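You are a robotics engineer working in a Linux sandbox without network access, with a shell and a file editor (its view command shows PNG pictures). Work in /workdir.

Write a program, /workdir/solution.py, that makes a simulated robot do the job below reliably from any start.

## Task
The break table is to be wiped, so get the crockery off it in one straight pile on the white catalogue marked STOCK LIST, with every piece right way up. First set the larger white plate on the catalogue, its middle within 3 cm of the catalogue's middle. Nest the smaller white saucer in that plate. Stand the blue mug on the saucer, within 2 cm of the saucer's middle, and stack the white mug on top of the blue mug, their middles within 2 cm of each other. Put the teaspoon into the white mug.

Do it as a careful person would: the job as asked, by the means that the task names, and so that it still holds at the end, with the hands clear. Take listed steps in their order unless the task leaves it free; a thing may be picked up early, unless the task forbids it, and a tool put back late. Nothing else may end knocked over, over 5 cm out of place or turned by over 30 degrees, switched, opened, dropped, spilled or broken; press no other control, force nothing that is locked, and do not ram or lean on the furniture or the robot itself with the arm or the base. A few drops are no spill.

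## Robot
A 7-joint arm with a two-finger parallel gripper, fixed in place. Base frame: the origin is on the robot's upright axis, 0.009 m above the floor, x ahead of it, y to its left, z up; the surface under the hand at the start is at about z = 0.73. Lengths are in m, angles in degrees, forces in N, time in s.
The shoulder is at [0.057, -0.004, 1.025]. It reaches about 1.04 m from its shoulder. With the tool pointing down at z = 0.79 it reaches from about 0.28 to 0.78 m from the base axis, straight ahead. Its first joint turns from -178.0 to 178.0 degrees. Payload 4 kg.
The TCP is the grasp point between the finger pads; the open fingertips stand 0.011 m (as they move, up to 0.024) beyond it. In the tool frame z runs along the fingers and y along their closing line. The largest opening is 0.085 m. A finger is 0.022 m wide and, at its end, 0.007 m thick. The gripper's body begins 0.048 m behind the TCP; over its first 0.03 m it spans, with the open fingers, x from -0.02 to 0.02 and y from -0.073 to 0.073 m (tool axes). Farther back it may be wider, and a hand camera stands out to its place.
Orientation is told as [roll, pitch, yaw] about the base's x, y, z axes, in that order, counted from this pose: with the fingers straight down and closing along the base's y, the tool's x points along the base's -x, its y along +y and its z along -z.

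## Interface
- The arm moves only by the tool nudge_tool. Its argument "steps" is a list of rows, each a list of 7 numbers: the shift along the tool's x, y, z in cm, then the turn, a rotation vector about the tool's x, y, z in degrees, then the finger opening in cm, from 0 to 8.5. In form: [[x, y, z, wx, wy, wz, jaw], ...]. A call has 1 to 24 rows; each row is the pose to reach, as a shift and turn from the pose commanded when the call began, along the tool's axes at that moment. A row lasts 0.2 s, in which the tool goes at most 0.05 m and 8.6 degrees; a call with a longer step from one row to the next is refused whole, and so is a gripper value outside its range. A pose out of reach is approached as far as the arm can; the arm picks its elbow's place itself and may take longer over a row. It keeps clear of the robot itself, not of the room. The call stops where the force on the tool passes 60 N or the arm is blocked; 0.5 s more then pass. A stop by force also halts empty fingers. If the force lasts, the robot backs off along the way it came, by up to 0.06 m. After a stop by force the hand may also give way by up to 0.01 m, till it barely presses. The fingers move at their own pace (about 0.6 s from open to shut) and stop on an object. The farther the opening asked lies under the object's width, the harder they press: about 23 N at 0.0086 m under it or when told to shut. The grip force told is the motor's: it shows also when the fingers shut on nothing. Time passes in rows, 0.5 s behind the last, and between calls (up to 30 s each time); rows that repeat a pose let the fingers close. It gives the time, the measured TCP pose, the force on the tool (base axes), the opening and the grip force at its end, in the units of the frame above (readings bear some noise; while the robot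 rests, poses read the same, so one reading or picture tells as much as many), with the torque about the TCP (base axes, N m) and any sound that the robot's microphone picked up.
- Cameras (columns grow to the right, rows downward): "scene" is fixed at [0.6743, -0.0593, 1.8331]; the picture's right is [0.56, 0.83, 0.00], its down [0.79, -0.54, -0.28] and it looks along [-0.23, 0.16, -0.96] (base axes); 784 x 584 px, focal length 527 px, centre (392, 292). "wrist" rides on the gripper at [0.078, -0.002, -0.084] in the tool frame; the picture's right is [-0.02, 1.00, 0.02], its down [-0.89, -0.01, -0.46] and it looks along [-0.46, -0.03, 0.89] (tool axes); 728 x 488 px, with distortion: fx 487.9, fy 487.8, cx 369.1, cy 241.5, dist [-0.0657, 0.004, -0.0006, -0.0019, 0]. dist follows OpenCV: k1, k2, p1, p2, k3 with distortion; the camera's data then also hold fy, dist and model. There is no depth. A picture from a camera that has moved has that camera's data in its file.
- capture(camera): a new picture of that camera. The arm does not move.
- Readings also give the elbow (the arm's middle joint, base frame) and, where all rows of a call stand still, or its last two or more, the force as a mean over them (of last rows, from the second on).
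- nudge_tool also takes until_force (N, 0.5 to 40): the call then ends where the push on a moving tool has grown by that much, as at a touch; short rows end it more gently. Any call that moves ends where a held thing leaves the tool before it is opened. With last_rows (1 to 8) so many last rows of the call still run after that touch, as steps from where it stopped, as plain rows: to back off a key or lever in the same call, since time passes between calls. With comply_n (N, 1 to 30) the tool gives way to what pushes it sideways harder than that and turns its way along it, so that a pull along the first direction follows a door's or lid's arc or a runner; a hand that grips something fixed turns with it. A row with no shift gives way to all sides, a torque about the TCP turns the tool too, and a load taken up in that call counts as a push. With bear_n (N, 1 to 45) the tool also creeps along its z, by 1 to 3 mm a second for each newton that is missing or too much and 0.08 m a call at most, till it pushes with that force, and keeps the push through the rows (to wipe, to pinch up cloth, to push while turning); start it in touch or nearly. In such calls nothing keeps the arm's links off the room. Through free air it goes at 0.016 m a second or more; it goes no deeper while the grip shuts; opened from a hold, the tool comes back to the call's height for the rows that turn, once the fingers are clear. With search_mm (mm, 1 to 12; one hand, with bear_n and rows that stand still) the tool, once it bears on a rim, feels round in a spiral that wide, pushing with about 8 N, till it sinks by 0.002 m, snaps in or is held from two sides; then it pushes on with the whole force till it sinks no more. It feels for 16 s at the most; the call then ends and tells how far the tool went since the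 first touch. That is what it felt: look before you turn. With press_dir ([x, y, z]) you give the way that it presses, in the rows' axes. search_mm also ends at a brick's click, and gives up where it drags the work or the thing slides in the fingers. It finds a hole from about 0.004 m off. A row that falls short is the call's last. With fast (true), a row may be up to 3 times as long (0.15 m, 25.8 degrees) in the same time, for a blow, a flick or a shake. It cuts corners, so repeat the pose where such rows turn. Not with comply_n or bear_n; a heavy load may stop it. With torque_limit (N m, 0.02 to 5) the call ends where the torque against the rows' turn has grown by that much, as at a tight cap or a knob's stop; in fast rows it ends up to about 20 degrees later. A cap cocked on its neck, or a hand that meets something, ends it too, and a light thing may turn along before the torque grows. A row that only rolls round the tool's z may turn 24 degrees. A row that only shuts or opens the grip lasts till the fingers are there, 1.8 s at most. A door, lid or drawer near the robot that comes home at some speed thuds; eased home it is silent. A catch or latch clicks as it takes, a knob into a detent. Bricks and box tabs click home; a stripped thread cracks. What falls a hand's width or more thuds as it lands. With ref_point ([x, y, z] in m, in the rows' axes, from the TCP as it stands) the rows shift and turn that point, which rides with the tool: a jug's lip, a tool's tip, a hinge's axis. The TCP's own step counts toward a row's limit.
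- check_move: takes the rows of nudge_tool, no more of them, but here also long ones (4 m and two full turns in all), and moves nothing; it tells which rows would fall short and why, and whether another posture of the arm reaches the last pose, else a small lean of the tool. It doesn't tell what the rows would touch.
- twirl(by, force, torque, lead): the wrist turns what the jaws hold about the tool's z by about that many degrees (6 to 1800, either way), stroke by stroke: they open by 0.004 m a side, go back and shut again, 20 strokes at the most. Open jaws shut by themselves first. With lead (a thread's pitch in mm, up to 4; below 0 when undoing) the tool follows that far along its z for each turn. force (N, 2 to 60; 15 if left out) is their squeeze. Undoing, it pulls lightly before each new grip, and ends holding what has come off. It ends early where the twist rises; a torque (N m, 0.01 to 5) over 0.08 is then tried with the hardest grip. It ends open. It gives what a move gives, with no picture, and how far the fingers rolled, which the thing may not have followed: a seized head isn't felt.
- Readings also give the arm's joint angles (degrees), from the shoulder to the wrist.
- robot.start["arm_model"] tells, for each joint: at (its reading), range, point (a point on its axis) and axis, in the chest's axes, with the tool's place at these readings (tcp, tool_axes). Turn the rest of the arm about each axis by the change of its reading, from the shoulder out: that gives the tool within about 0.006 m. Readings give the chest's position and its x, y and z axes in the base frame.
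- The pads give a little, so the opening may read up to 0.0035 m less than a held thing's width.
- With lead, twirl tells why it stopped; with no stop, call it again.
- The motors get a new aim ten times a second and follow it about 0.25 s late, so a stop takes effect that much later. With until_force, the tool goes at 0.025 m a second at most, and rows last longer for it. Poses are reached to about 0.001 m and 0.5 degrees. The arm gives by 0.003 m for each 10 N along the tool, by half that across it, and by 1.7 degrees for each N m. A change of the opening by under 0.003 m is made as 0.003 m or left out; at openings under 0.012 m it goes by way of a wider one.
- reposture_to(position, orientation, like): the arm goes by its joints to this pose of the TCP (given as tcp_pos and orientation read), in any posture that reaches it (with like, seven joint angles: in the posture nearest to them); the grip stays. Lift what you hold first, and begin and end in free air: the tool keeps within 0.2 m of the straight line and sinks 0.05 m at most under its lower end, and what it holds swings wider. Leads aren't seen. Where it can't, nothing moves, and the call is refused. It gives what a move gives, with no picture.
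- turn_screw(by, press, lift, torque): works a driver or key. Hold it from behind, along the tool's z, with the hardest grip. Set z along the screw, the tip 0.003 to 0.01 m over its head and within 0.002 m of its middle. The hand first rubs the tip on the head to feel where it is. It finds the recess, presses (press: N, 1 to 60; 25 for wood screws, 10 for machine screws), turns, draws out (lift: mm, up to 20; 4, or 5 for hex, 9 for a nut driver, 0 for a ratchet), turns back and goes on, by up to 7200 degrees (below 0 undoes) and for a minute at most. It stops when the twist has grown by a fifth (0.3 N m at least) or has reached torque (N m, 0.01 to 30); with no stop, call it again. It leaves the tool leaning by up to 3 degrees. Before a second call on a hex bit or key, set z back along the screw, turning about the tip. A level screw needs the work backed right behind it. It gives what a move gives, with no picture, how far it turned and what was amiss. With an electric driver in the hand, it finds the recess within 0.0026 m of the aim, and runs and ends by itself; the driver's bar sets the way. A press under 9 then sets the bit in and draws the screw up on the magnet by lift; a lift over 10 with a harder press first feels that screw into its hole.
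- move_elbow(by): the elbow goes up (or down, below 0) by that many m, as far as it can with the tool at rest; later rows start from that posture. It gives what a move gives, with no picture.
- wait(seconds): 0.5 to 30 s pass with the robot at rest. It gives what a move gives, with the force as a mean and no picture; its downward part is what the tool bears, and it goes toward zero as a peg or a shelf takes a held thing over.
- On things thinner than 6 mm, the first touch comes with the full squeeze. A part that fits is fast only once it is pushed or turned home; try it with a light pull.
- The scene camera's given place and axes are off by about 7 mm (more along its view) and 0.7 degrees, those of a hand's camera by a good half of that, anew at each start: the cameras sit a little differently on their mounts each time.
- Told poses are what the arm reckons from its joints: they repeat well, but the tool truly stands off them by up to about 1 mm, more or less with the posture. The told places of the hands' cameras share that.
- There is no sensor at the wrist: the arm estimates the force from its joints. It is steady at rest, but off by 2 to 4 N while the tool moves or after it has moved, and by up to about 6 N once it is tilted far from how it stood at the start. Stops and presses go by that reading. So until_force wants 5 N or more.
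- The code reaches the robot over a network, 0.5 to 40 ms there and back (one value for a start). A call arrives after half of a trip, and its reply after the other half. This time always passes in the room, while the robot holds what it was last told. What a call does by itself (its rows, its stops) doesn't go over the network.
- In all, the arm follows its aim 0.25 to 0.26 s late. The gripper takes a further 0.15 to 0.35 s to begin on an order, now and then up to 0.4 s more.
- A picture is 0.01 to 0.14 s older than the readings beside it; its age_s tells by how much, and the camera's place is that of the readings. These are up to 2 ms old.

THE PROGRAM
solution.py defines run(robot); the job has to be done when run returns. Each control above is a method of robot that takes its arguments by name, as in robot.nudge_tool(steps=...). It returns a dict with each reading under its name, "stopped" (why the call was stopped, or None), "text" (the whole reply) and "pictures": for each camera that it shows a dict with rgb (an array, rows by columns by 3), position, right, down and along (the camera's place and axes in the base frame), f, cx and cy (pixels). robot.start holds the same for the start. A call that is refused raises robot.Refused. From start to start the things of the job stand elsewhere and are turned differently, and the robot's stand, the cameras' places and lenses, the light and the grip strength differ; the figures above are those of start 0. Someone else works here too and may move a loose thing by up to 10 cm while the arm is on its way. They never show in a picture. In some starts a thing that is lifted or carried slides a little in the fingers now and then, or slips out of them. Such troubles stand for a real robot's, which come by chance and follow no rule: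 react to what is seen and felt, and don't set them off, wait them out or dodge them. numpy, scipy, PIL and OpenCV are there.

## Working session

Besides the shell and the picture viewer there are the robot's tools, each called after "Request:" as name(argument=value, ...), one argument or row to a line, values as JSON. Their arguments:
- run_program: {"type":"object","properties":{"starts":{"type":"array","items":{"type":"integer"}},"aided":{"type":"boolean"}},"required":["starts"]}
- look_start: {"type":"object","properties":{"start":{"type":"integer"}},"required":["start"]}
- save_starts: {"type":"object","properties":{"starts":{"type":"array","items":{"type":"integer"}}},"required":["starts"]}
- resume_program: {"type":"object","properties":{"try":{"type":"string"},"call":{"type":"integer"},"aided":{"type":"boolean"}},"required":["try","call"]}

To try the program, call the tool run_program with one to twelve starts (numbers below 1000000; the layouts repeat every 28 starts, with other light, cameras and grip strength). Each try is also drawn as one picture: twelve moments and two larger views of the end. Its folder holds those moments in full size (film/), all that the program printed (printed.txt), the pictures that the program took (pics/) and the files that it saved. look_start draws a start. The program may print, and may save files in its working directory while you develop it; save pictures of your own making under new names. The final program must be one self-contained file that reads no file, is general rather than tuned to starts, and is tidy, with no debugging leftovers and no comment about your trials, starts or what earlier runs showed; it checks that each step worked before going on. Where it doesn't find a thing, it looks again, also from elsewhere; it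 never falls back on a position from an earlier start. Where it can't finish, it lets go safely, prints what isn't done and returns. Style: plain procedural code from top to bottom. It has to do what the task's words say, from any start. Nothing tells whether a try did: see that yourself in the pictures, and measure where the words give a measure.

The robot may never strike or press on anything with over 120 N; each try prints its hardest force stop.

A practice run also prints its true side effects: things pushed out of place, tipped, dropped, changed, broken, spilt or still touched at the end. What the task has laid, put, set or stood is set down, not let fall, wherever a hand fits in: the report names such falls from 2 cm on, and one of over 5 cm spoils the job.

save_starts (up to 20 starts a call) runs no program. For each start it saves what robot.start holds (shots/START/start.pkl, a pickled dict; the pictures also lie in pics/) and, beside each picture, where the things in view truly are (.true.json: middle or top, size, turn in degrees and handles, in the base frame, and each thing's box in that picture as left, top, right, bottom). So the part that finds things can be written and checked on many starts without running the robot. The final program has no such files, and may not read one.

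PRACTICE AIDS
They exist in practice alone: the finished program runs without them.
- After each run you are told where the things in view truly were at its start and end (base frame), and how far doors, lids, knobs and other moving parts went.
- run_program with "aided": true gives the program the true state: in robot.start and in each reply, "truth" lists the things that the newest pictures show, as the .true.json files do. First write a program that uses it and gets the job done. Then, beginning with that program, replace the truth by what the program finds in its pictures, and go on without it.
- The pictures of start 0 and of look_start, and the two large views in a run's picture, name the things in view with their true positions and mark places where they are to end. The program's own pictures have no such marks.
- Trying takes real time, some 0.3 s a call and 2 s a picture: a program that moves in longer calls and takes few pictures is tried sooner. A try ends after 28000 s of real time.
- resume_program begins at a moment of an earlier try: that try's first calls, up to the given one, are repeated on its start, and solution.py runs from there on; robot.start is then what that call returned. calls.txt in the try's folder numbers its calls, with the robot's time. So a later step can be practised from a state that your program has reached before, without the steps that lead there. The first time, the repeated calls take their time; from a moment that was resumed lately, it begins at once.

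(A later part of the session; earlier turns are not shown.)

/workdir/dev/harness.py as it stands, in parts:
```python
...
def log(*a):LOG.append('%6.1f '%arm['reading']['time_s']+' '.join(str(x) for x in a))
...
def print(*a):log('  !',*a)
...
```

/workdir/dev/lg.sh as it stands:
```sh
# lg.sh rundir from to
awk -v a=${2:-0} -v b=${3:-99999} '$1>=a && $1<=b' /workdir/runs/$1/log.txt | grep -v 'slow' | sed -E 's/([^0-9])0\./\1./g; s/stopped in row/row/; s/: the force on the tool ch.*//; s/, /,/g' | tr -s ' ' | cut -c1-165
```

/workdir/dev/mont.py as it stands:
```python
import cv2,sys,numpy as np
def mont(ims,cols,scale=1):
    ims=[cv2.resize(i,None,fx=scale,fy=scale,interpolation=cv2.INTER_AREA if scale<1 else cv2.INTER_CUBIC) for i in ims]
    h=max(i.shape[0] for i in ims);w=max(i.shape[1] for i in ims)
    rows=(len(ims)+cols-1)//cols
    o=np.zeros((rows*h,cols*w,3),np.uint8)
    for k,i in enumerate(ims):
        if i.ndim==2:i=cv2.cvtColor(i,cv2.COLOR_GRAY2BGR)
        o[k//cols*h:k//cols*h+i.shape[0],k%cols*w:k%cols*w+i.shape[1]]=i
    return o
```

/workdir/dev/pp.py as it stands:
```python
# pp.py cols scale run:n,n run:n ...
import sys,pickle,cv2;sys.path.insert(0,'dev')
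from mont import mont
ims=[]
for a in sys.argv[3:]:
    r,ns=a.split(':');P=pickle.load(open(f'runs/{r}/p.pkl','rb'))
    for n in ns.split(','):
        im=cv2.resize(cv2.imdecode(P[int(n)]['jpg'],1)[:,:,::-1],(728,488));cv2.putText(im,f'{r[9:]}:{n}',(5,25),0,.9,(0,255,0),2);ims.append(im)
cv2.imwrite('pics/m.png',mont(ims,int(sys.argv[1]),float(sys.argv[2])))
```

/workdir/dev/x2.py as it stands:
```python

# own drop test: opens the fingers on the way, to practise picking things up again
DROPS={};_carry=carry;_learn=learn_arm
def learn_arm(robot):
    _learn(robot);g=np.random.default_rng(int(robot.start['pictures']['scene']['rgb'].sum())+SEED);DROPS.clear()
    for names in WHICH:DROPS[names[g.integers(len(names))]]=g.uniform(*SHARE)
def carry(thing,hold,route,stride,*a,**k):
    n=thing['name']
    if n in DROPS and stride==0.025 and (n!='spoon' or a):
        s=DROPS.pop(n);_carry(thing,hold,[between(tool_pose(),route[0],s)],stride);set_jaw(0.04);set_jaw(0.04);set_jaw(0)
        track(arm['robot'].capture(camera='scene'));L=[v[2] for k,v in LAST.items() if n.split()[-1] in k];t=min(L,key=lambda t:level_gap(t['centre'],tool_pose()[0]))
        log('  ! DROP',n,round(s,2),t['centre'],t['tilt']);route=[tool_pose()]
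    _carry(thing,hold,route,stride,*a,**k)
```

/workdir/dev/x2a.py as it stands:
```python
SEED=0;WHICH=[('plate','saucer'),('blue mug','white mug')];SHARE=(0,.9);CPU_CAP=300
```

Request:
run_program(
  starts=[28,29,30,31,32,33,34,35,36,37,38,39],
  aided=true,
)

```text
start 28: the program ran to its end; ended at 751 s after 260 calls; force stops 0; side effects: mug tipped; mug was dropped, not set down; mug was let fall 13 cm into its place; picture: runs/017_start28/film.png
truly, at the start (base frame, m): side plate middle [0.626, -0.138, 0.835], turned -92.0 degrees; stock catalogue middle [0.677, 0.28, 0.785], turned -84.0 degrees; saucer middle [0.463, 0.549, 0.833], turned -92.0 degrees; mug middle [0.462, 0.531, 0.777], turned -92.0 degrees; mug middle [0.625, -0.156, 0.777], turned -92.0 degrees; teaspoon middle [0.476, -0.03, 0.737], turned 147.0 degrees
truly, at the end (base frame, m): side plate middle [0.681, 0.287, 0.802], turned -31.0 degrees; stock catalogue middle [0.676, 0.284, 0.786], turned -84.0 degrees; saucer middle [0.683, 0.287, 0.808], turned -148.0 degrees; mug middle [0.485, 0.535, 0.76], turned -167.0 degrees; mug middle [0.625, -0.156, 0.777], turned -92.0 degrees; teaspoon middle [0.476, -0.03, 0.737], turned 147.0 degrees; pencil box middle [0.683, 0.565, 0.76], turned -123.0 degrees; marker box middle [0.661, 0.261, 0.755], turned -84.0 degrees; marker pen middle [0.715, 0.706, 0.738], turned -13.0 degrees
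DROP saucer 0.66 [0.554, 0.48, 0.752] 25|DROP blue mug 0.59 [0.485, 0.535, 0.76] 89|blue mug: no room for the hand|blue mug: the blue mug is not to be seen|ENOUGH cpu cap|VERDICT BAD [6, 2, 310, 688, 185] [16, 6, -48, 17, -40] [0, 0, 0, 89, 0, 0] cpu 302

start 29: the program ran to its end; ended at 557 s after 193 calls; force stops 0; side effects: mug broken; mug was dropped, not set down; picture: runs/017_start29/film.png
truly, at the start (base frame, m): side plate middle [0.668, -0.077, 0.845], turned -84.0 degrees; stock catalogue middle [0.661, 0.345, 0.795], turned -76.0 degrees; saucer middle [0.411, 0.581, 0.843], turned -84.0 degrees; mug middle [0.412, 0.563, 0.787], turned -84.0 degrees; mug middle [0.67, -0.094, 0.787], turned -84.0 degrees; teaspoon middle [0.52, 0.119, 0.747], turned -151.0 degrees
truly, at the end (base frame, m): side plate middle [0.663, 0.348, 0.812], turned -83.0 degrees; stock catalogue middle [0.661, 0.348, 0.796], turned -77.0 degrees; saucer middle [0.663, 0.348, 0.818], turned -99.0 degrees; mug middle [17.903, -137.665, -59.97], turned -165.0 degrees; mug middle [0.67, -0.094, 0.787], turned -84.0 degrees; teaspoon middle [0.52, 0.119, 0.747], turned -151.0 degrees; pencil box middle [0.562, 0.628, 0.767], turned 129.0 degrees; marker pen middle [0.667, 0.695, 0.748], turned -70.0 degrees; stack of paper middle [0.948, 0.605, 0.752], turned 25.0 degrees
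DROP plate 0.49 [0.684, 0.103, 0.75] 0|DROP blue mug 0.24 [0.67, -0.094, 0.787] 0|blue mug: no room for the hand|blue mug: the blue mug is not to be seen|ENOUGH cpu cap|VERDICT BAD [2, 0, 139083, 138662, 245] [16, 6, -60788, 60757, -40] [0, 0, 0, 75, 0, 0] cpu 353

start 30: the program ran to its end; ended at 675 s after 227 calls; force stops 0; side effects: mug tipped; pencil box is still touched; picture: runs/017_start30/film.png
truly, at the start (base frame, m): side plate middle [0.727, -0.456, 0.86], turned -89.0 degrees; stock catalogue middle [0.758, -0.026, 0.809], turned -81.0 degrees; saucer middle [0.525, 0.237, 0.859], turned -89.0 degrees; mug middle [0.525, 0.219, 0.802], turned -89.0 degrees; mug middle [0.727, -0.474, 0.802], turned -89.0 degrees; teaspoon middle [0.522, -0.277, 0.76], turned 40.0 degrees
truly, at the end (base frame, m): side plate middle [0.766, -0.027, 0.827], turned -87.0 degrees; stock catalogue middle [0.757, -0.024, 0.81], turned -82.0 degrees; saucer middle [0.786, -0.037, 0.833], turned -53.0 degrees; mug middle [0.727, -0.474, 0.802], turned -89.0 degrees; teaspoon middle [0.522, -0.277, 0.76], turned 40.0 degrees; pencil box middle [0.723, 0.305, 0.83], turned -61.0 degrees; marker pen middle [0.861, 0.342, 0.762], turned -68.0 degrees; stack of paper middle [1.069, 0.444, 0.766], turned -3.0 degrees
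DROP saucer 0.27 [0.634, 0.185, 0.763] 0|blue mug: the blue mug is no longer where it was|DROP blue mug 0.67 [0.683, 0.055, 0.882] 21|blue mug: the blue mug is not to be seen|ENOUGH cpu cap|VERDICT BAD [9, 22, 668, 982, 272] [17, 6, -804, 773, -42] [0, 0, 0, 89, 0, 0] cpu 371

start 31: the program ran to its end; ended at 1179 s after 431 calls; force stops 0; side effects: mug tipped; mug was dropped, not set down; picture: runs/017_start31/film.png
truly, at the start (base frame, m): side plate middle [0.675, -0.174, 0.83], turned -85.0 degrees; stock catalogue middle [0.673, 0.237, 0.781], turned -77.0 degrees; saucer middle [0.432, 0.47, 0.828], turned -85.0 degrees; mug middle [0.433, 0.452, 0.774], turned -85.0 degrees; mug middle [0.677, -0.192, 0.774], turned -85.0 degrees; teaspoon middle [0.455, -0.087, 0.734], turned -76.0 degrees
truly, at the end (base frame, m): side plate middle [0.676, 0.237, 0.797], turned -43.0 degrees; stock catalogue middle [0.673, 0.237, 0.782], turned -77.0 degrees; saucer middle [0.68, 0.248, 0.803], turned -68.0 degrees; mug middle [0.665, 0.243, 0.846], turned -134.0 degrees; mug middle [0.696, -0.06, 0.757], turned 21.0 degrees; teaspoon middle [0.455, -0.087, 0.734], turned -76.0 degrees; empty snack jar middle [0.992, 0.039, 0.847], turned -88.0 degrees; marker pen middle [1.003, -0.181, 0.736], turned 86.0 degrees; card box middle [1.043, 0.255, 0.763], turned -86.0 degrees
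DROP saucer 0.17 [0.504, 0.387, 0.737] 0|DROP white mug 0.82 [0.669, 0.236, 0.846] 0|white mug: nothing bore the white mug|white mug: no room for the hand|ENOUGH cpu cap|VERDICT BAD [3, 12, 314, 322, 408] [15, 6, -46, 89, -112] [0, 0, 0, 89, 0, 0] cpu 302

start 32: the program ran to its end; ended at 583 s after 201 calls; force stops 0; side effects: mug tipped; mug was dropped, not set down; saucer was dropped, not set down; saucer was let fall 10 cm into its place; mug was let fall 16 cm into its place; picture: runs/017_start32/film.png
truly, at the start (base frame, m): side plate middle [0.637, -0.061, 0.868], turned -86.0 degrees; stock catalogue middle [0.643, 0.372, 0.816], turned -78.0 degrees; saucer middle [0.393, 0.622, 0.866], turned -86.0 degrees; mug middle [0.395, 0.604, 0.809], turned -86.0 degrees; mug middle [0.638, -0.079, 0.809], turned -86.0 degrees; teaspoon middle [0.536, 0.144, 0.767], turned -158.0 degrees
truly, at the end (base frame, m): side plate middle [0.706, 0.368, 0.834], turned -6.0 degrees; stock catalogue middle [0.644, 0.372, 0.818], turned -78.0 degrees; saucer middle [0.652, 0.374, 0.844], turned -88.0 degrees; mug middle [0.542, 0.557, 0.792], turned -94.0 degrees; mug middle [0.638, -0.079, 0.809], turned -86.0 degrees; teaspoon middle [0.536, 0.144, 0.767], turned -158.0 degrees
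DROP saucer 0.79 [0.605, 0.407, 0.844] 7|DROP blue mug 0.11 [0.542, 0.557, 0.792] 89|blue mug: the blue mug is not to be seen|blue mug: no room for the hand|blue mug: no room for the hand|blue mug: no room for the hand|Not done, not in place: blue mug, white mug, spoon|VERDICT BAD [62, 54, 229, 643, 228] [16, 10, -52, 17, -42] [0, 0, 7, 89, 0, 0] cpu 250

start 33: the program ran to its end; ended at 684 s after 256 calls; force stops 0; side effects: none; picture: runs/017_start33/film.png
truly, at the start (base frame, m): side plate middle [0.644, -0.26, 0.836], turned -96.0 degrees; stock catalogue middle [0.722, 0.154, 0.786], turned -88.0 degrees; saucer middle [0.525, 0.436, 0.835], turned -96.0 degrees; mug middle [0.523, 0.418, 0.779], turned -96.0 degrees; mug middle [0.642, -0.278, 0.779], turned -96.0 degrees; teaspoon middle [0.568, -0.057, 0.738], turned -16.0 degrees
truly, at the end (base frame, m): side plate middle [0.727, 0.16, 0.803], turned -72.0 degrees; stock catalogue middle [0.725, 0.16, 0.787], turned -88.0 degrees; saucer middle [0.723, 0.092, 0.822], turned -144.0 degrees; mug middle [0.711, 0.162, 0.85], turned -165.0 degrees; mug middle [0.737, 0.158, 0.941], turned -61.0 degrees; teaspoon middle [0.75, 0.179, 0.964], turned -167.0 degrees
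DROP plate 0.82 [0.729, 0.073, 0.804] 0|DROP blue mug 0.88 [0.703, 0.173, 0.857] 15|blue mug: the blue mug did not get where it should (None)|Done.|VERDICT BAD [2, 68, 75, 7, 22] [16, 19, 28, 91, 23] [0, 0, 25, 5, 2, 66] cpu 74

start 34: the program ran to its end; ended at 965 s after 392 calls; force stops 0; side effects: mug tipped; mug was dropped, not set down; mug was let fall 10 cm into its place; picture: runs/017_start34/film.png
truly, at the start (base frame, m): side plate middle [0.688, -0.095, 0.865], turned -83.0 degrees; stock catalogue middle [0.674, 0.334, 0.813], turned -75.0 degrees; saucer middle [0.415, 0.57, 0.863], turned -83.0 degrees; mug middle [0.417, 0.552, 0.806], turned -83.0 degrees; mug middle [0.69, -0.113, 0.806], turned -83.0 degrees; teaspoon middle [0.527, 0.121, 0.765], turned 150.0 degrees
truly, at the end (base frame, m): side plate middle [0.684, 0.337, 0.831], turned -23.0 degrees; stock catalogue middle [0.673, 0.334, 0.815], turned -75.0 degrees; saucer middle [0.687, 0.337, 0.837], turned -128.0 degrees; mug middle [0.679, 0.324, 0.882], turned -106.0 degrees; mug middle [0.644, -0.165, 0.789], turned -39.0 degrees; teaspoon middle [0.527, 0.121, 0.765], turned 150.0 degrees; empty snack jar middle [0.929, 0.1, 0.881], turned -79.0 degrees; marker pen middle [0.9, -0.033, 0.766], turned -29.0 degrees; card box middle [1.111, 0.295, 0.798], turned -126.0 degrees
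DROP plate 0.23 [0.714, 0.038, 0.768] 0|blue mug: the fingers met something on their way to the blue mug|DROP white mug 0.54 [0.681, 0.318, 0.882] 0|white mug: nothing bore the white mug|ENOUGH cpu cap|VERDICT BAD [11, 3, 494, 498, 271] [16, 6, -48, 93, -117] [0, 0, 0, 89, 0, 0] cpu 303

start 35: the program ran to its end; ended at 607 s after 188 calls; force stops 0; side effects: mug tipped; mug was dropped, not set down; picture: runs/017_start35/film.png
truly, at the start (base frame, m): side plate middle [0.679, -0.355, 0.818], turned -91.0 degrees; stock catalogue middle [0.719, 0.052, 0.769], turned -83.0 degrees; saucer middle [0.505, 0.307, 0.816], turned -91.0 degrees; mug middle [0.504, 0.29, 0.762], turned -91.0 degrees; mug middle [0.679, -0.372, 0.762], turned -91.0 degrees; teaspoon middle [0.557, -0.234, 0.723], turned -104.0 degrees; marker box middle [0.704, 0.033, 0.74], turned -83.0 degrees
truly, at the end (base frame, m): side plate middle [0.751, 0.037, 0.785], turned -28.0 degrees; stock catalogue middle [0.716, 0.065, 0.77], turned -84.0 degrees; saucer middle [0.724, 0.053, 0.792], turned -73.0 degrees; mug middle [0.478, 0.237, 0.745], turned -142.0 degrees; mug middle [0.679, -0.372, 0.762], turned -91.0 degrees; teaspoon middle [0.557, -0.234, 0.723], turned -104.0 degrees
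DROP saucer 0.83 [0.687, 0.084, 0.808] 29|DROP blue mug 0.4 [0.478, 0.237, 0.745] 89|blue mug: no room for the hand|blue mug: no room for the hand|blue mug: the blue mug is not to be seen|blue mug: no room for the hand|Not done, not in place: blue mug, white mug, spoon|VERDICT BAD [45, 31, 303, 631, 172] [15, 7, -47, 17, -39] [0, 0, 0, 89, 0, 0] cpu 259

start 36: the program ran to its end; ended at 900 s after 310 calls; force stops 0; side effects: mug tipped; spoon on the floor; mug was dropped, not set down; picture: runs/017_start36/film.png
truly, at the start (base frame, m): side plate middle [0.704, 0.009, 0.828], turned -83.0 degrees; stock catalogue middle [0.69, 0.419, 0.779], turned -75.0 degrees; saucer middle [0.443, 0.644, 0.827], turned -83.0 degrees; mug middle [0.445, 0.626, 0.772], turned -83.0 degrees; mug middle [0.706, -0.008, 0.772], turned -83.0 degrees; teaspoon middle [0.597, 0.22, 0.733], turned -9.0 degrees
truly, at the end (base frame, m): side plate middle [0.68, 0.411, 0.796], turned -19.0 degrees; stock catalogue middle [0.69, 0.42, 0.781], turned -74.0 degrees; saucer middle [0.684, 0.419, 0.802], turned -83.0 degrees; mug middle [0.687, 0.403, 0.845], turned -95.0 degrees; mug middle [0.811, 0.218, 0.756], turned -72.0 degrees; teaspoon middle [-0.097, 0.264, 0.03], turned 125.0 degrees; marker pen middle [0.872, 0.053, 0.735], turned -57.0 degrees; empty snack jar middle [0.943, 0.188, 0.843], turned -18.0 degrees; marker box middle [0.678, 0.398, 0.75], turned -75.0 degrees; card box middle [1.04, 0.29, 0.763], turned -141.0 degrees
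DROP saucer 0.03 [0.452, 0.646, 0.854] 2|DROP white mug 0.46 [0.811, 0.218, 0.756] 89|white mug: the arm did not get where it should (stopped in row 10: the arm was blocked (hand on some|white mug: no room for the hand|ENOUGH cpu cap|VERDICT BAD [13, 9, 221, 220, 801] [15, 6, -46, 89, -815] [0, 0, 0, 89, 0, 164] cpu 304

start 37: the program ran to its end; ended at 1497 s after 497 calls; force stops 0; side effects: none; picture: runs/017_start37/film.png
truly, at the start (base frame, m): side plate middle [0.732, -0.359, 0.835], turned -85.0 degrees; stock catalogue middle [0.734, 0.056, 0.786], turned -77.0 degrees; saucer middle [0.493, 0.293, 0.833], turned -86.0 degrees; mug middle [0.494, 0.275, 0.779], turned -85.0 degrees; mug middle [0.733, -0.376, 0.779], turned -85.0 degrees; teaspoon middle [0.549, -0.013, 0.739], turned 139.0 degrees
truly, at the end (base frame, m): side plate middle [0.733, 0.034, 0.803], turned -42.0 degrees; stock catalogue middle [0.733, 0.056, 0.787], turned -77.0 degrees; saucer middle [0.735, 0.061, 0.809], turned -131.0 degrees; mug middle [0.724, 0.048, 0.852], turned -132.0 degrees; mug middle [0.749, 0.049, 0.94], turned -41.0 degrees; teaspoon middle [0.757, 0.05, 0.963], turned 153.0 degrees
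DROP saucer 0.09 [0.514, 0.285, 0.866] 3|saucer: the fingers did not get the saucer|DROP blue mug 0.58 [0.647, 0.168, 0.831] 12|spoon: the arm found no way round|spoon: the spoon is not to be seen|ENOUGH cpu cap|VERDICT BAD [22, 27, 1, 1, 24] [16, 6, 43, 88, 23] [0, 0, 0, 0, 3, 65] cpu 303

start 38: the program ran to its end; ended at 490 s after 176 calls; force stops 0; side effects: mug tipped; mug was dropped, not set down; picture: runs/017_start38/film.png
truly, at the start (base frame, m): side plate middle [0.678, -0.089, 0.835], turned -92.0 degrees; stock catalogue middle [0.73, 0.329, 0.784], turned -84.0 degrees; saucer middle [0.516, 0.598, 0.833], turned -92.0 degrees; mug middle [0.515, 0.581, 0.777], turned -92.0 degrees; mug middle [0.677, -0.107, 0.777], turned -92.0 degrees; teaspoon middle [0.47, -0.075, 0.737], turned 92.0 degrees
truly, at the end (base frame, m): side plate middle [0.739, 0.332, 0.802], turned -48.0 degrees; stock catalogue middle [0.73, 0.33, 0.785], turned -84.0 degrees; saucer middle [0.743, 0.335, 0.808], turned -124.0 degrees; mug middle [0.125, 1.085, 0.021], turned -134.0 degrees; mug middle [0.674, -0.112, 0.777], turned -91.0 degrees; teaspoon middle [0.47, -0.075, 0.737], turned 92.0 degrees; pencil box middle [0.707, 0.622, 0.757], turned -64.0 degrees; marker pen middle [0.829, 0.659, 0.738], turned -79.0 degrees
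DROP plate 0.24 [0.689, 0.047, 0.74] 0|DROP blue mug 0.22 [0.125, 1.085, 0.021] 89|blue mug: the blue mug is not to be seen|blue mug: the blue mug is not to be seen|ENOUGH cpu cap|VERDICT BAD [9, 5, 974, 1307, 205] [17, 6, -787, 756, -40] [0, 0, 0, 89, 0, 0] cpu 328

start 39: the program ran to its end; ended at 613 s after 205 calls; force stops 0; side effects: mug tipped; marker was pushed out of place; mug was dropped, not set down; picture: runs/017_start39/film.png
truly, at the start (base frame, m): side plate middle [0.707, -0.073, 0.824], turned -86.0 degrees; stock catalogue middle [0.71, 0.34, 0.774], turned -78.0 degrees; saucer middle [0.471, 0.577, 0.822], turned -85.0 degrees; mug middle [0.472, 0.56, 0.767], turned -86.0 degrees; mug middle [0.709, -0.091, 0.767], turned -86.0 degrees; teaspoon middle [0.704, 0.084, 0.728], turned -90.0 degrees
truly, at the end (base frame, m): side plate middle [0.713, 0.342, 0.791], turned -72.0 degrees; stock catalogue middle [0.712, 0.34, 0.776], turned -79.0 degrees; saucer middle [0.715, 0.344, 0.797], turned -118.0 degrees; mug middle [0.475, 0.487, 0.751], turned -55.0 degrees; mug middle [0.708, -0.093, 0.767], turned -85.0 degrees; teaspoon middle [0.705, 0.098, 0.728], turned -91.0 degrees; pencil box middle [0.66, 0.602, 0.748], turned 131.0 degrees; marker pen middle [0.764, 0.731, 0.729], turned 24.0 degrees; stack of paper middle [0.989, 0.526, 0.732], turned -48.0 degrees
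DROP plate 0.17 [0.773, 0.049, 0.733] 3|DROP blue mug 0.29 [0.475, 0.487, 0.751] 89|blue mug: the blue mug is not to be seen|ENOUGH cpu cap|VERDICT BAD [2, 3, 296, 625, 173] [15, 6, -46, 16, -39] [0, 0, 0, 89, 0, 13] cpu 387
```

```bash
cd /workdir
F='s/ F \[[^]]*\]//; s/ sup .*su / su /; s/yaw [-0-9. ]*//; s/\. / /g; s/\.\]/]/g'
ev(){ echo "== $1"; t=$(grep -m1 -E "$2" runs/$1/log.txt | awk '{print $1}'); sh dev/lg.sh $1 $(echo "$t-$3"|bc) $(echo "$t+$4"|bc) | grep -v reposture | sed -E "$F" | cut -c1-135; }
which bc >/dev/null || bc(){ python3 -c "print(eval(input()))"; }
ev 017_start37 'sparkle' 12 1; ev 017_start34 'fingers met' 12 25;  ev 017_start36 'did not get' 25 1; ev 017_start31 'nothing bore' 45 1
```

```text
== 017_start37
 691.4 measure 69 FAILED white mug [.735,.062,.882] err [ -4.7 3.3 -15.8] tilt 5.7/0 su .0 size .987
 701.1 measure 71 white mug [.738,.059,.988] err [.2 .1 1.5] tilt 3.8/3 su .2 size .987
 701.1 sparkle 71 .0
 701.1 sparkle 72 .0
== 017_start34
 272.4 measure 33 blue mug [.416,.57,.855] err [ 1.9 -.2 .2] tilt .8/0 su 1.2 size 1.017
 272.4 route 700 .0 [55 36 1 78  40 ]
 276.0 send take_piece [.4446,.5455,.9552] o .03 .0 
 277.7 ~ take_piece mug0 world [ 9 -17 ] hand [ 14 19 -49] tilt 0 0
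 277.7 send take_piece [.4437,.5462,.9048] o .0296 .1 
 280.2 ~ take_piece mug0 world [ 19 -38 ] hand [ -7 38 -34] tilt 0 0
 280.2 send take_piece [.4439,.5468,.8767] o .03 .5 row 6
 280.2 ! Setback with the blue mug: the fingers met something on their way to the blue mug
 282.7 send let_go [.445,.5457,.9558] o .03 .1 
 296.9 measure 36 blue mug [.443,.515,.855] err [1.8 .2 .2] tilt .6/0 su .5 size 1.017
 296.9 route 835 .0 [57 33 1 85  38 ]
 300.8 send take_piece [.3571,.4582,1.1583] o .0296 .1 
== 017_start36
 787.2 measure 87 FAILED white mug [.68,.416,.798] err [ -4.5 1.5 -92.6] tilt 6.3/0 su .0 size .973
 798.7 ~ locate mug0 world [6 1 ] hand [200 -9 -80] tilt 0 0
 798.7 send locate [.659,.4302,.9011] o .0858 1.2 row 10: the arm was blocked (hand on something outside); th 
 798.7 ! Setback with the white mug: the arm did not get where it should (row 10: the arm was blocked (hand on something outside); the 
== 017_start31
 477.1 ~ None saucer world [-1 4 ] hand [  -4 ] tilt 0 0
 477.1 ~ None mug0 world [-4 11 ] hand [ -1 -12 -] tilt 0 0
 477.1 ~ None mug1 world [ -14 -221 -191] hand [-139 212 145] tilt 1 92
 477.1 send None [.6683,.1962,1.0023] o .0399 .0 
 478.2 ~ None mug1 world [ 20 10 -16] hand [13 -5 23] tilt 92 89
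 478.2 send None [.6683,.1962,1.0023] o .0399 .2 
 479.9 send None [.6683,.1962,1.0023] o .0 28.3 
 479.9 ! DROP white mug .82 [.669,.236,.846] 0
 481.2 send carry [.6683,.1962,1.0023] o .0 28.3 
 481.2 ! Setback with the white mug: the white mug slipped out of the fingers
 483.1 send let_go [.6683,.1962,1.0023] o .022 .0 
 491.7 measure 44 white mug [.676,.251,.897] err [-4.3 2.5 4.7] tilt 1.7/0 su 1.3 size .981
 491.7 route 470 .0 [24 33 - 75 -2 47 ]
 495.3 send take_piece [.66,.2809,.998] o .03 .0 
 497.0 send take_piece [.6588,.281,.9481] o .03 .0 
 500.2 send take_piece [.6589,.283,.8893] o .03 .0 
 501.7 ~ take_piece mug0 world [-3 5 ] hand [-1 -6 ] tilt 0 0
 501.7 send take_piece [.6591,.2827,.8897] o .008 35.7 
 504.4 send carry [.6589,.2832,1.0048] o .0076 36.0 
 505.7 send carry [.6661,.2717,1.0034] o .0076 35.6 
 505.7 held 47 white mug [.684,.238,1.009] err [-10.7 -7 3.6] tilt 14.5/0 su .1 size .981 | expected err [-1.1 -2.2 6.3] tilt .2/0 yaw 
 511.2 send carry [.6657,.2737,.9903] o .0076 36.0 
 511.2 held 48 white mug [.683,.241,.993] err [ .1 -1.3 3.1] tilt 14.7/15 su .1 size .981 | expected err [-11.2 -7.8 5.2] tilt .3/15 ya
 516.8 send carry [.6642,.2719,.9884] o .0076 35.8 
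 521.7 send set_down [.6641,.272,.9655] o .0076 35.5 
 521.7 held 49 white mug [.681,.239,.968] err [-.6 -1.2 -1.3] tilt .5/2 su .0 size .981 | expected err [-.4 -.6 -1.4] tilt .5/2 yaw 4
 521.7 ! Setback with the white mug: nothing bore the white mugwhich: no bc in (/usr/local/sbin:/usr/local/bin:/usr/sbin:/usr/bin:/sbin:/bin)
```

```bash
cd /workdir && python3 dev/pp.py 3 .6 017_start31:44,45 017_start37:69; cat > dev/ev.sh <<'E'
# ev.sh run pattern before after
cd /workdir; echo "== $1"; t=$(grep -m1 -E "$2" runs/$1/log.txt | awk '{print $1}')
sh dev/lg.sh $1 $(awk "BEGIN{print $t-$3, $t+$4}") | grep -v reposture | sed -E 's/ F \[[^]]*\]//; s/ sup .*su / su /; s/yaw [-0-9. ]*//; s/([0-9])\. /\1 /g; s/\.\]/]/g' | cut -c1-135
E
sh dev/ev.sh 017_start35 'DROP saucer' 5 120 | grep -E '~|!|measure' ; sh dev/ev.sh 017_start33 'did not get' 14 30;  sh dev/ev.sh 017_start37 'did not get the' 12 5
```

```text
 198.8 ~ None saucer world [ -2 1 -47] hand [ . 45 14] tilt 2 24
 201.6 ~ None saucer world [11 -4 5] hand [ 1 -9 9] tilt 24 29
 201.6 ! DROP saucer .83 [.687,.084,.808] 29
 203.0 ! Setback with the saucer: the saucer slipped out of the fingers
 204.5 ~ let_go saucer world [ 1 -2 -14] hand [ 2 13 6] tilt 29 5
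 228.2 measure 23 saucer [.691,.082,.803] err [ 3.1 .4 -.5] tilt 4.1/5 su .5 size .954
 251.9 ~ take_piece saucer world [ . -1 4] hand [-. 5 -] tilt 5 1
 253.8 ~ carry side plate world [-3 8 17] hand [ 1 -29 5] tilt 1 19
 253.8 ~ carry saucer world [ . 1 41] hand [ . -4 2] tilt 1 6
 256.6 ~ carry side plate world [ 36 -24 -3] hand [-5 -8 -] tilt 19 20
 259.1 ~ carry side plate world [ 7 -2 -7] hand [-2 28 -1] tilt 20 12
 263.9 ~ set_down side plate world [ 3 -3 -8] hand [-1 17 -5] tilt 12 0
 263.9 ~ set_down saucer world [ 2 . -18] hand [ 1 8 -2] tilt 11 1
 283.8 measure 28 saucer [.72,.041,.802] err [ 4.2 -.6 -1.4] tilt 5.9/5 su 1.7 size .955
 307.6 measure 30 blue mug [.507,.309,.807] err [ 3.3 1.7 -1.2] tilt 1.2/0 su .8 size .957
 320.2 ~ take_piece mug0 world [2 4 ] hand [ 2 -4 1] tilt 0 0
== 017_start33
 402.2 send take_piece [.7151,.2029,.9628] o .0304 .0 
 405.4 send take_piece [.7075,.2165,.9059] o .0304 .1 
 407.0 send take_piece [.7085,.2162,.9061] o .0083 25.9 
 408.7 ~ carry mug0 world [5 8 2] hand [-4 1 33] tilt 15 16
 408.7 send carry [.7071,.216,.9402] o .0044 23.5 
 410.6 ~ carry mug0 world [ 23 -28 -4] hand [-3 -7 6] tilt 16 13
 410.6 send carry [.7168,.1971,.9329] o .0044 23.3 
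 410.6 held 41 FAILED | expected err [-10.4 -9.9 39.9] tilt .0/13 
 415.2 ~ carry mug0 world [ 1 -7 1] hand [ -1 10 -14] tilt 13 6
 415.2 send carry [.72,.201,.9224] o .0044 22.7 
 415.2 ! Setback with the blue mug: the blue mug did not get where it should (None)
 418.0 ~ let_go saucer world [ -6 -72 9] hand [ 35 101 -41] tilt 0 18
 418.0 ~ let_go mug0 world [-28 7 ] hand [ 10 12 -22] tilt 6 14
 418.0 send let_go [.7055,.2112,.9115] o .0048 23.4 
 419.4 send let_go [.705,.2119,.9127] o .0048 23.2 row 5
 421.4 ~ let_go saucer world [. 3 3] hand [ 2 -4 -2] tilt 18 25
 421.4 ~ let_go mug0 world [ 1 -3 -4] hand [. 4 3] tilt 13 5
 421.4 send let_go [.7047,.2116,.9126] o .0219 .1 
 423.3 send let_go [.6918,.2027,.9504] o .0219 .0 
 440.6 measure 42 blue mug [.718,.173,.896] err [ .2 .2 -2.3] tilt 4.7/5 su .7 size .997
 440.6 route 675 .13 [15 37 -4 69 1 52 12]
 443.9 send take_piece [.616,.1819,1.1228] o .0299 .1 
== 017_start37
 260.5 measure 27 saucer [.731,.069,.818] err [-.6 -.1 -.6] tilt .4/0 su .6 size .984
 260.5 route 50 5.03 [ 37 76 2 24 52 102 -21]
 264.7 send take_piece [.7002,.1804,.9022] o .0256 .1 
 266.4 send take_piece [.7018,.1799,.8511] o .0256 .1 
 269.2 ~ take_piece side plate world [ 2 -18 -1] hand [ -4 6 -29] tilt 0 0
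 269.2 ~ take_piece saucer world [ 2 -19 -1] hand [ -5 7 -28] tilt 0 0
 269.2 send take_piece [.7133,.1425,.8285] o .0276 .0 
 270.7 send take_piece [.7129,.1386,.8284] o .0 24.6 
 270.7 ! Setback with the saucer: the fingers did not get the saucer
 272.2 send let_go [.7134,.1371,.8279] o .0228 .1 
 275.1 send let_go [.7005,.1827,.9006] o .022 .1 
```

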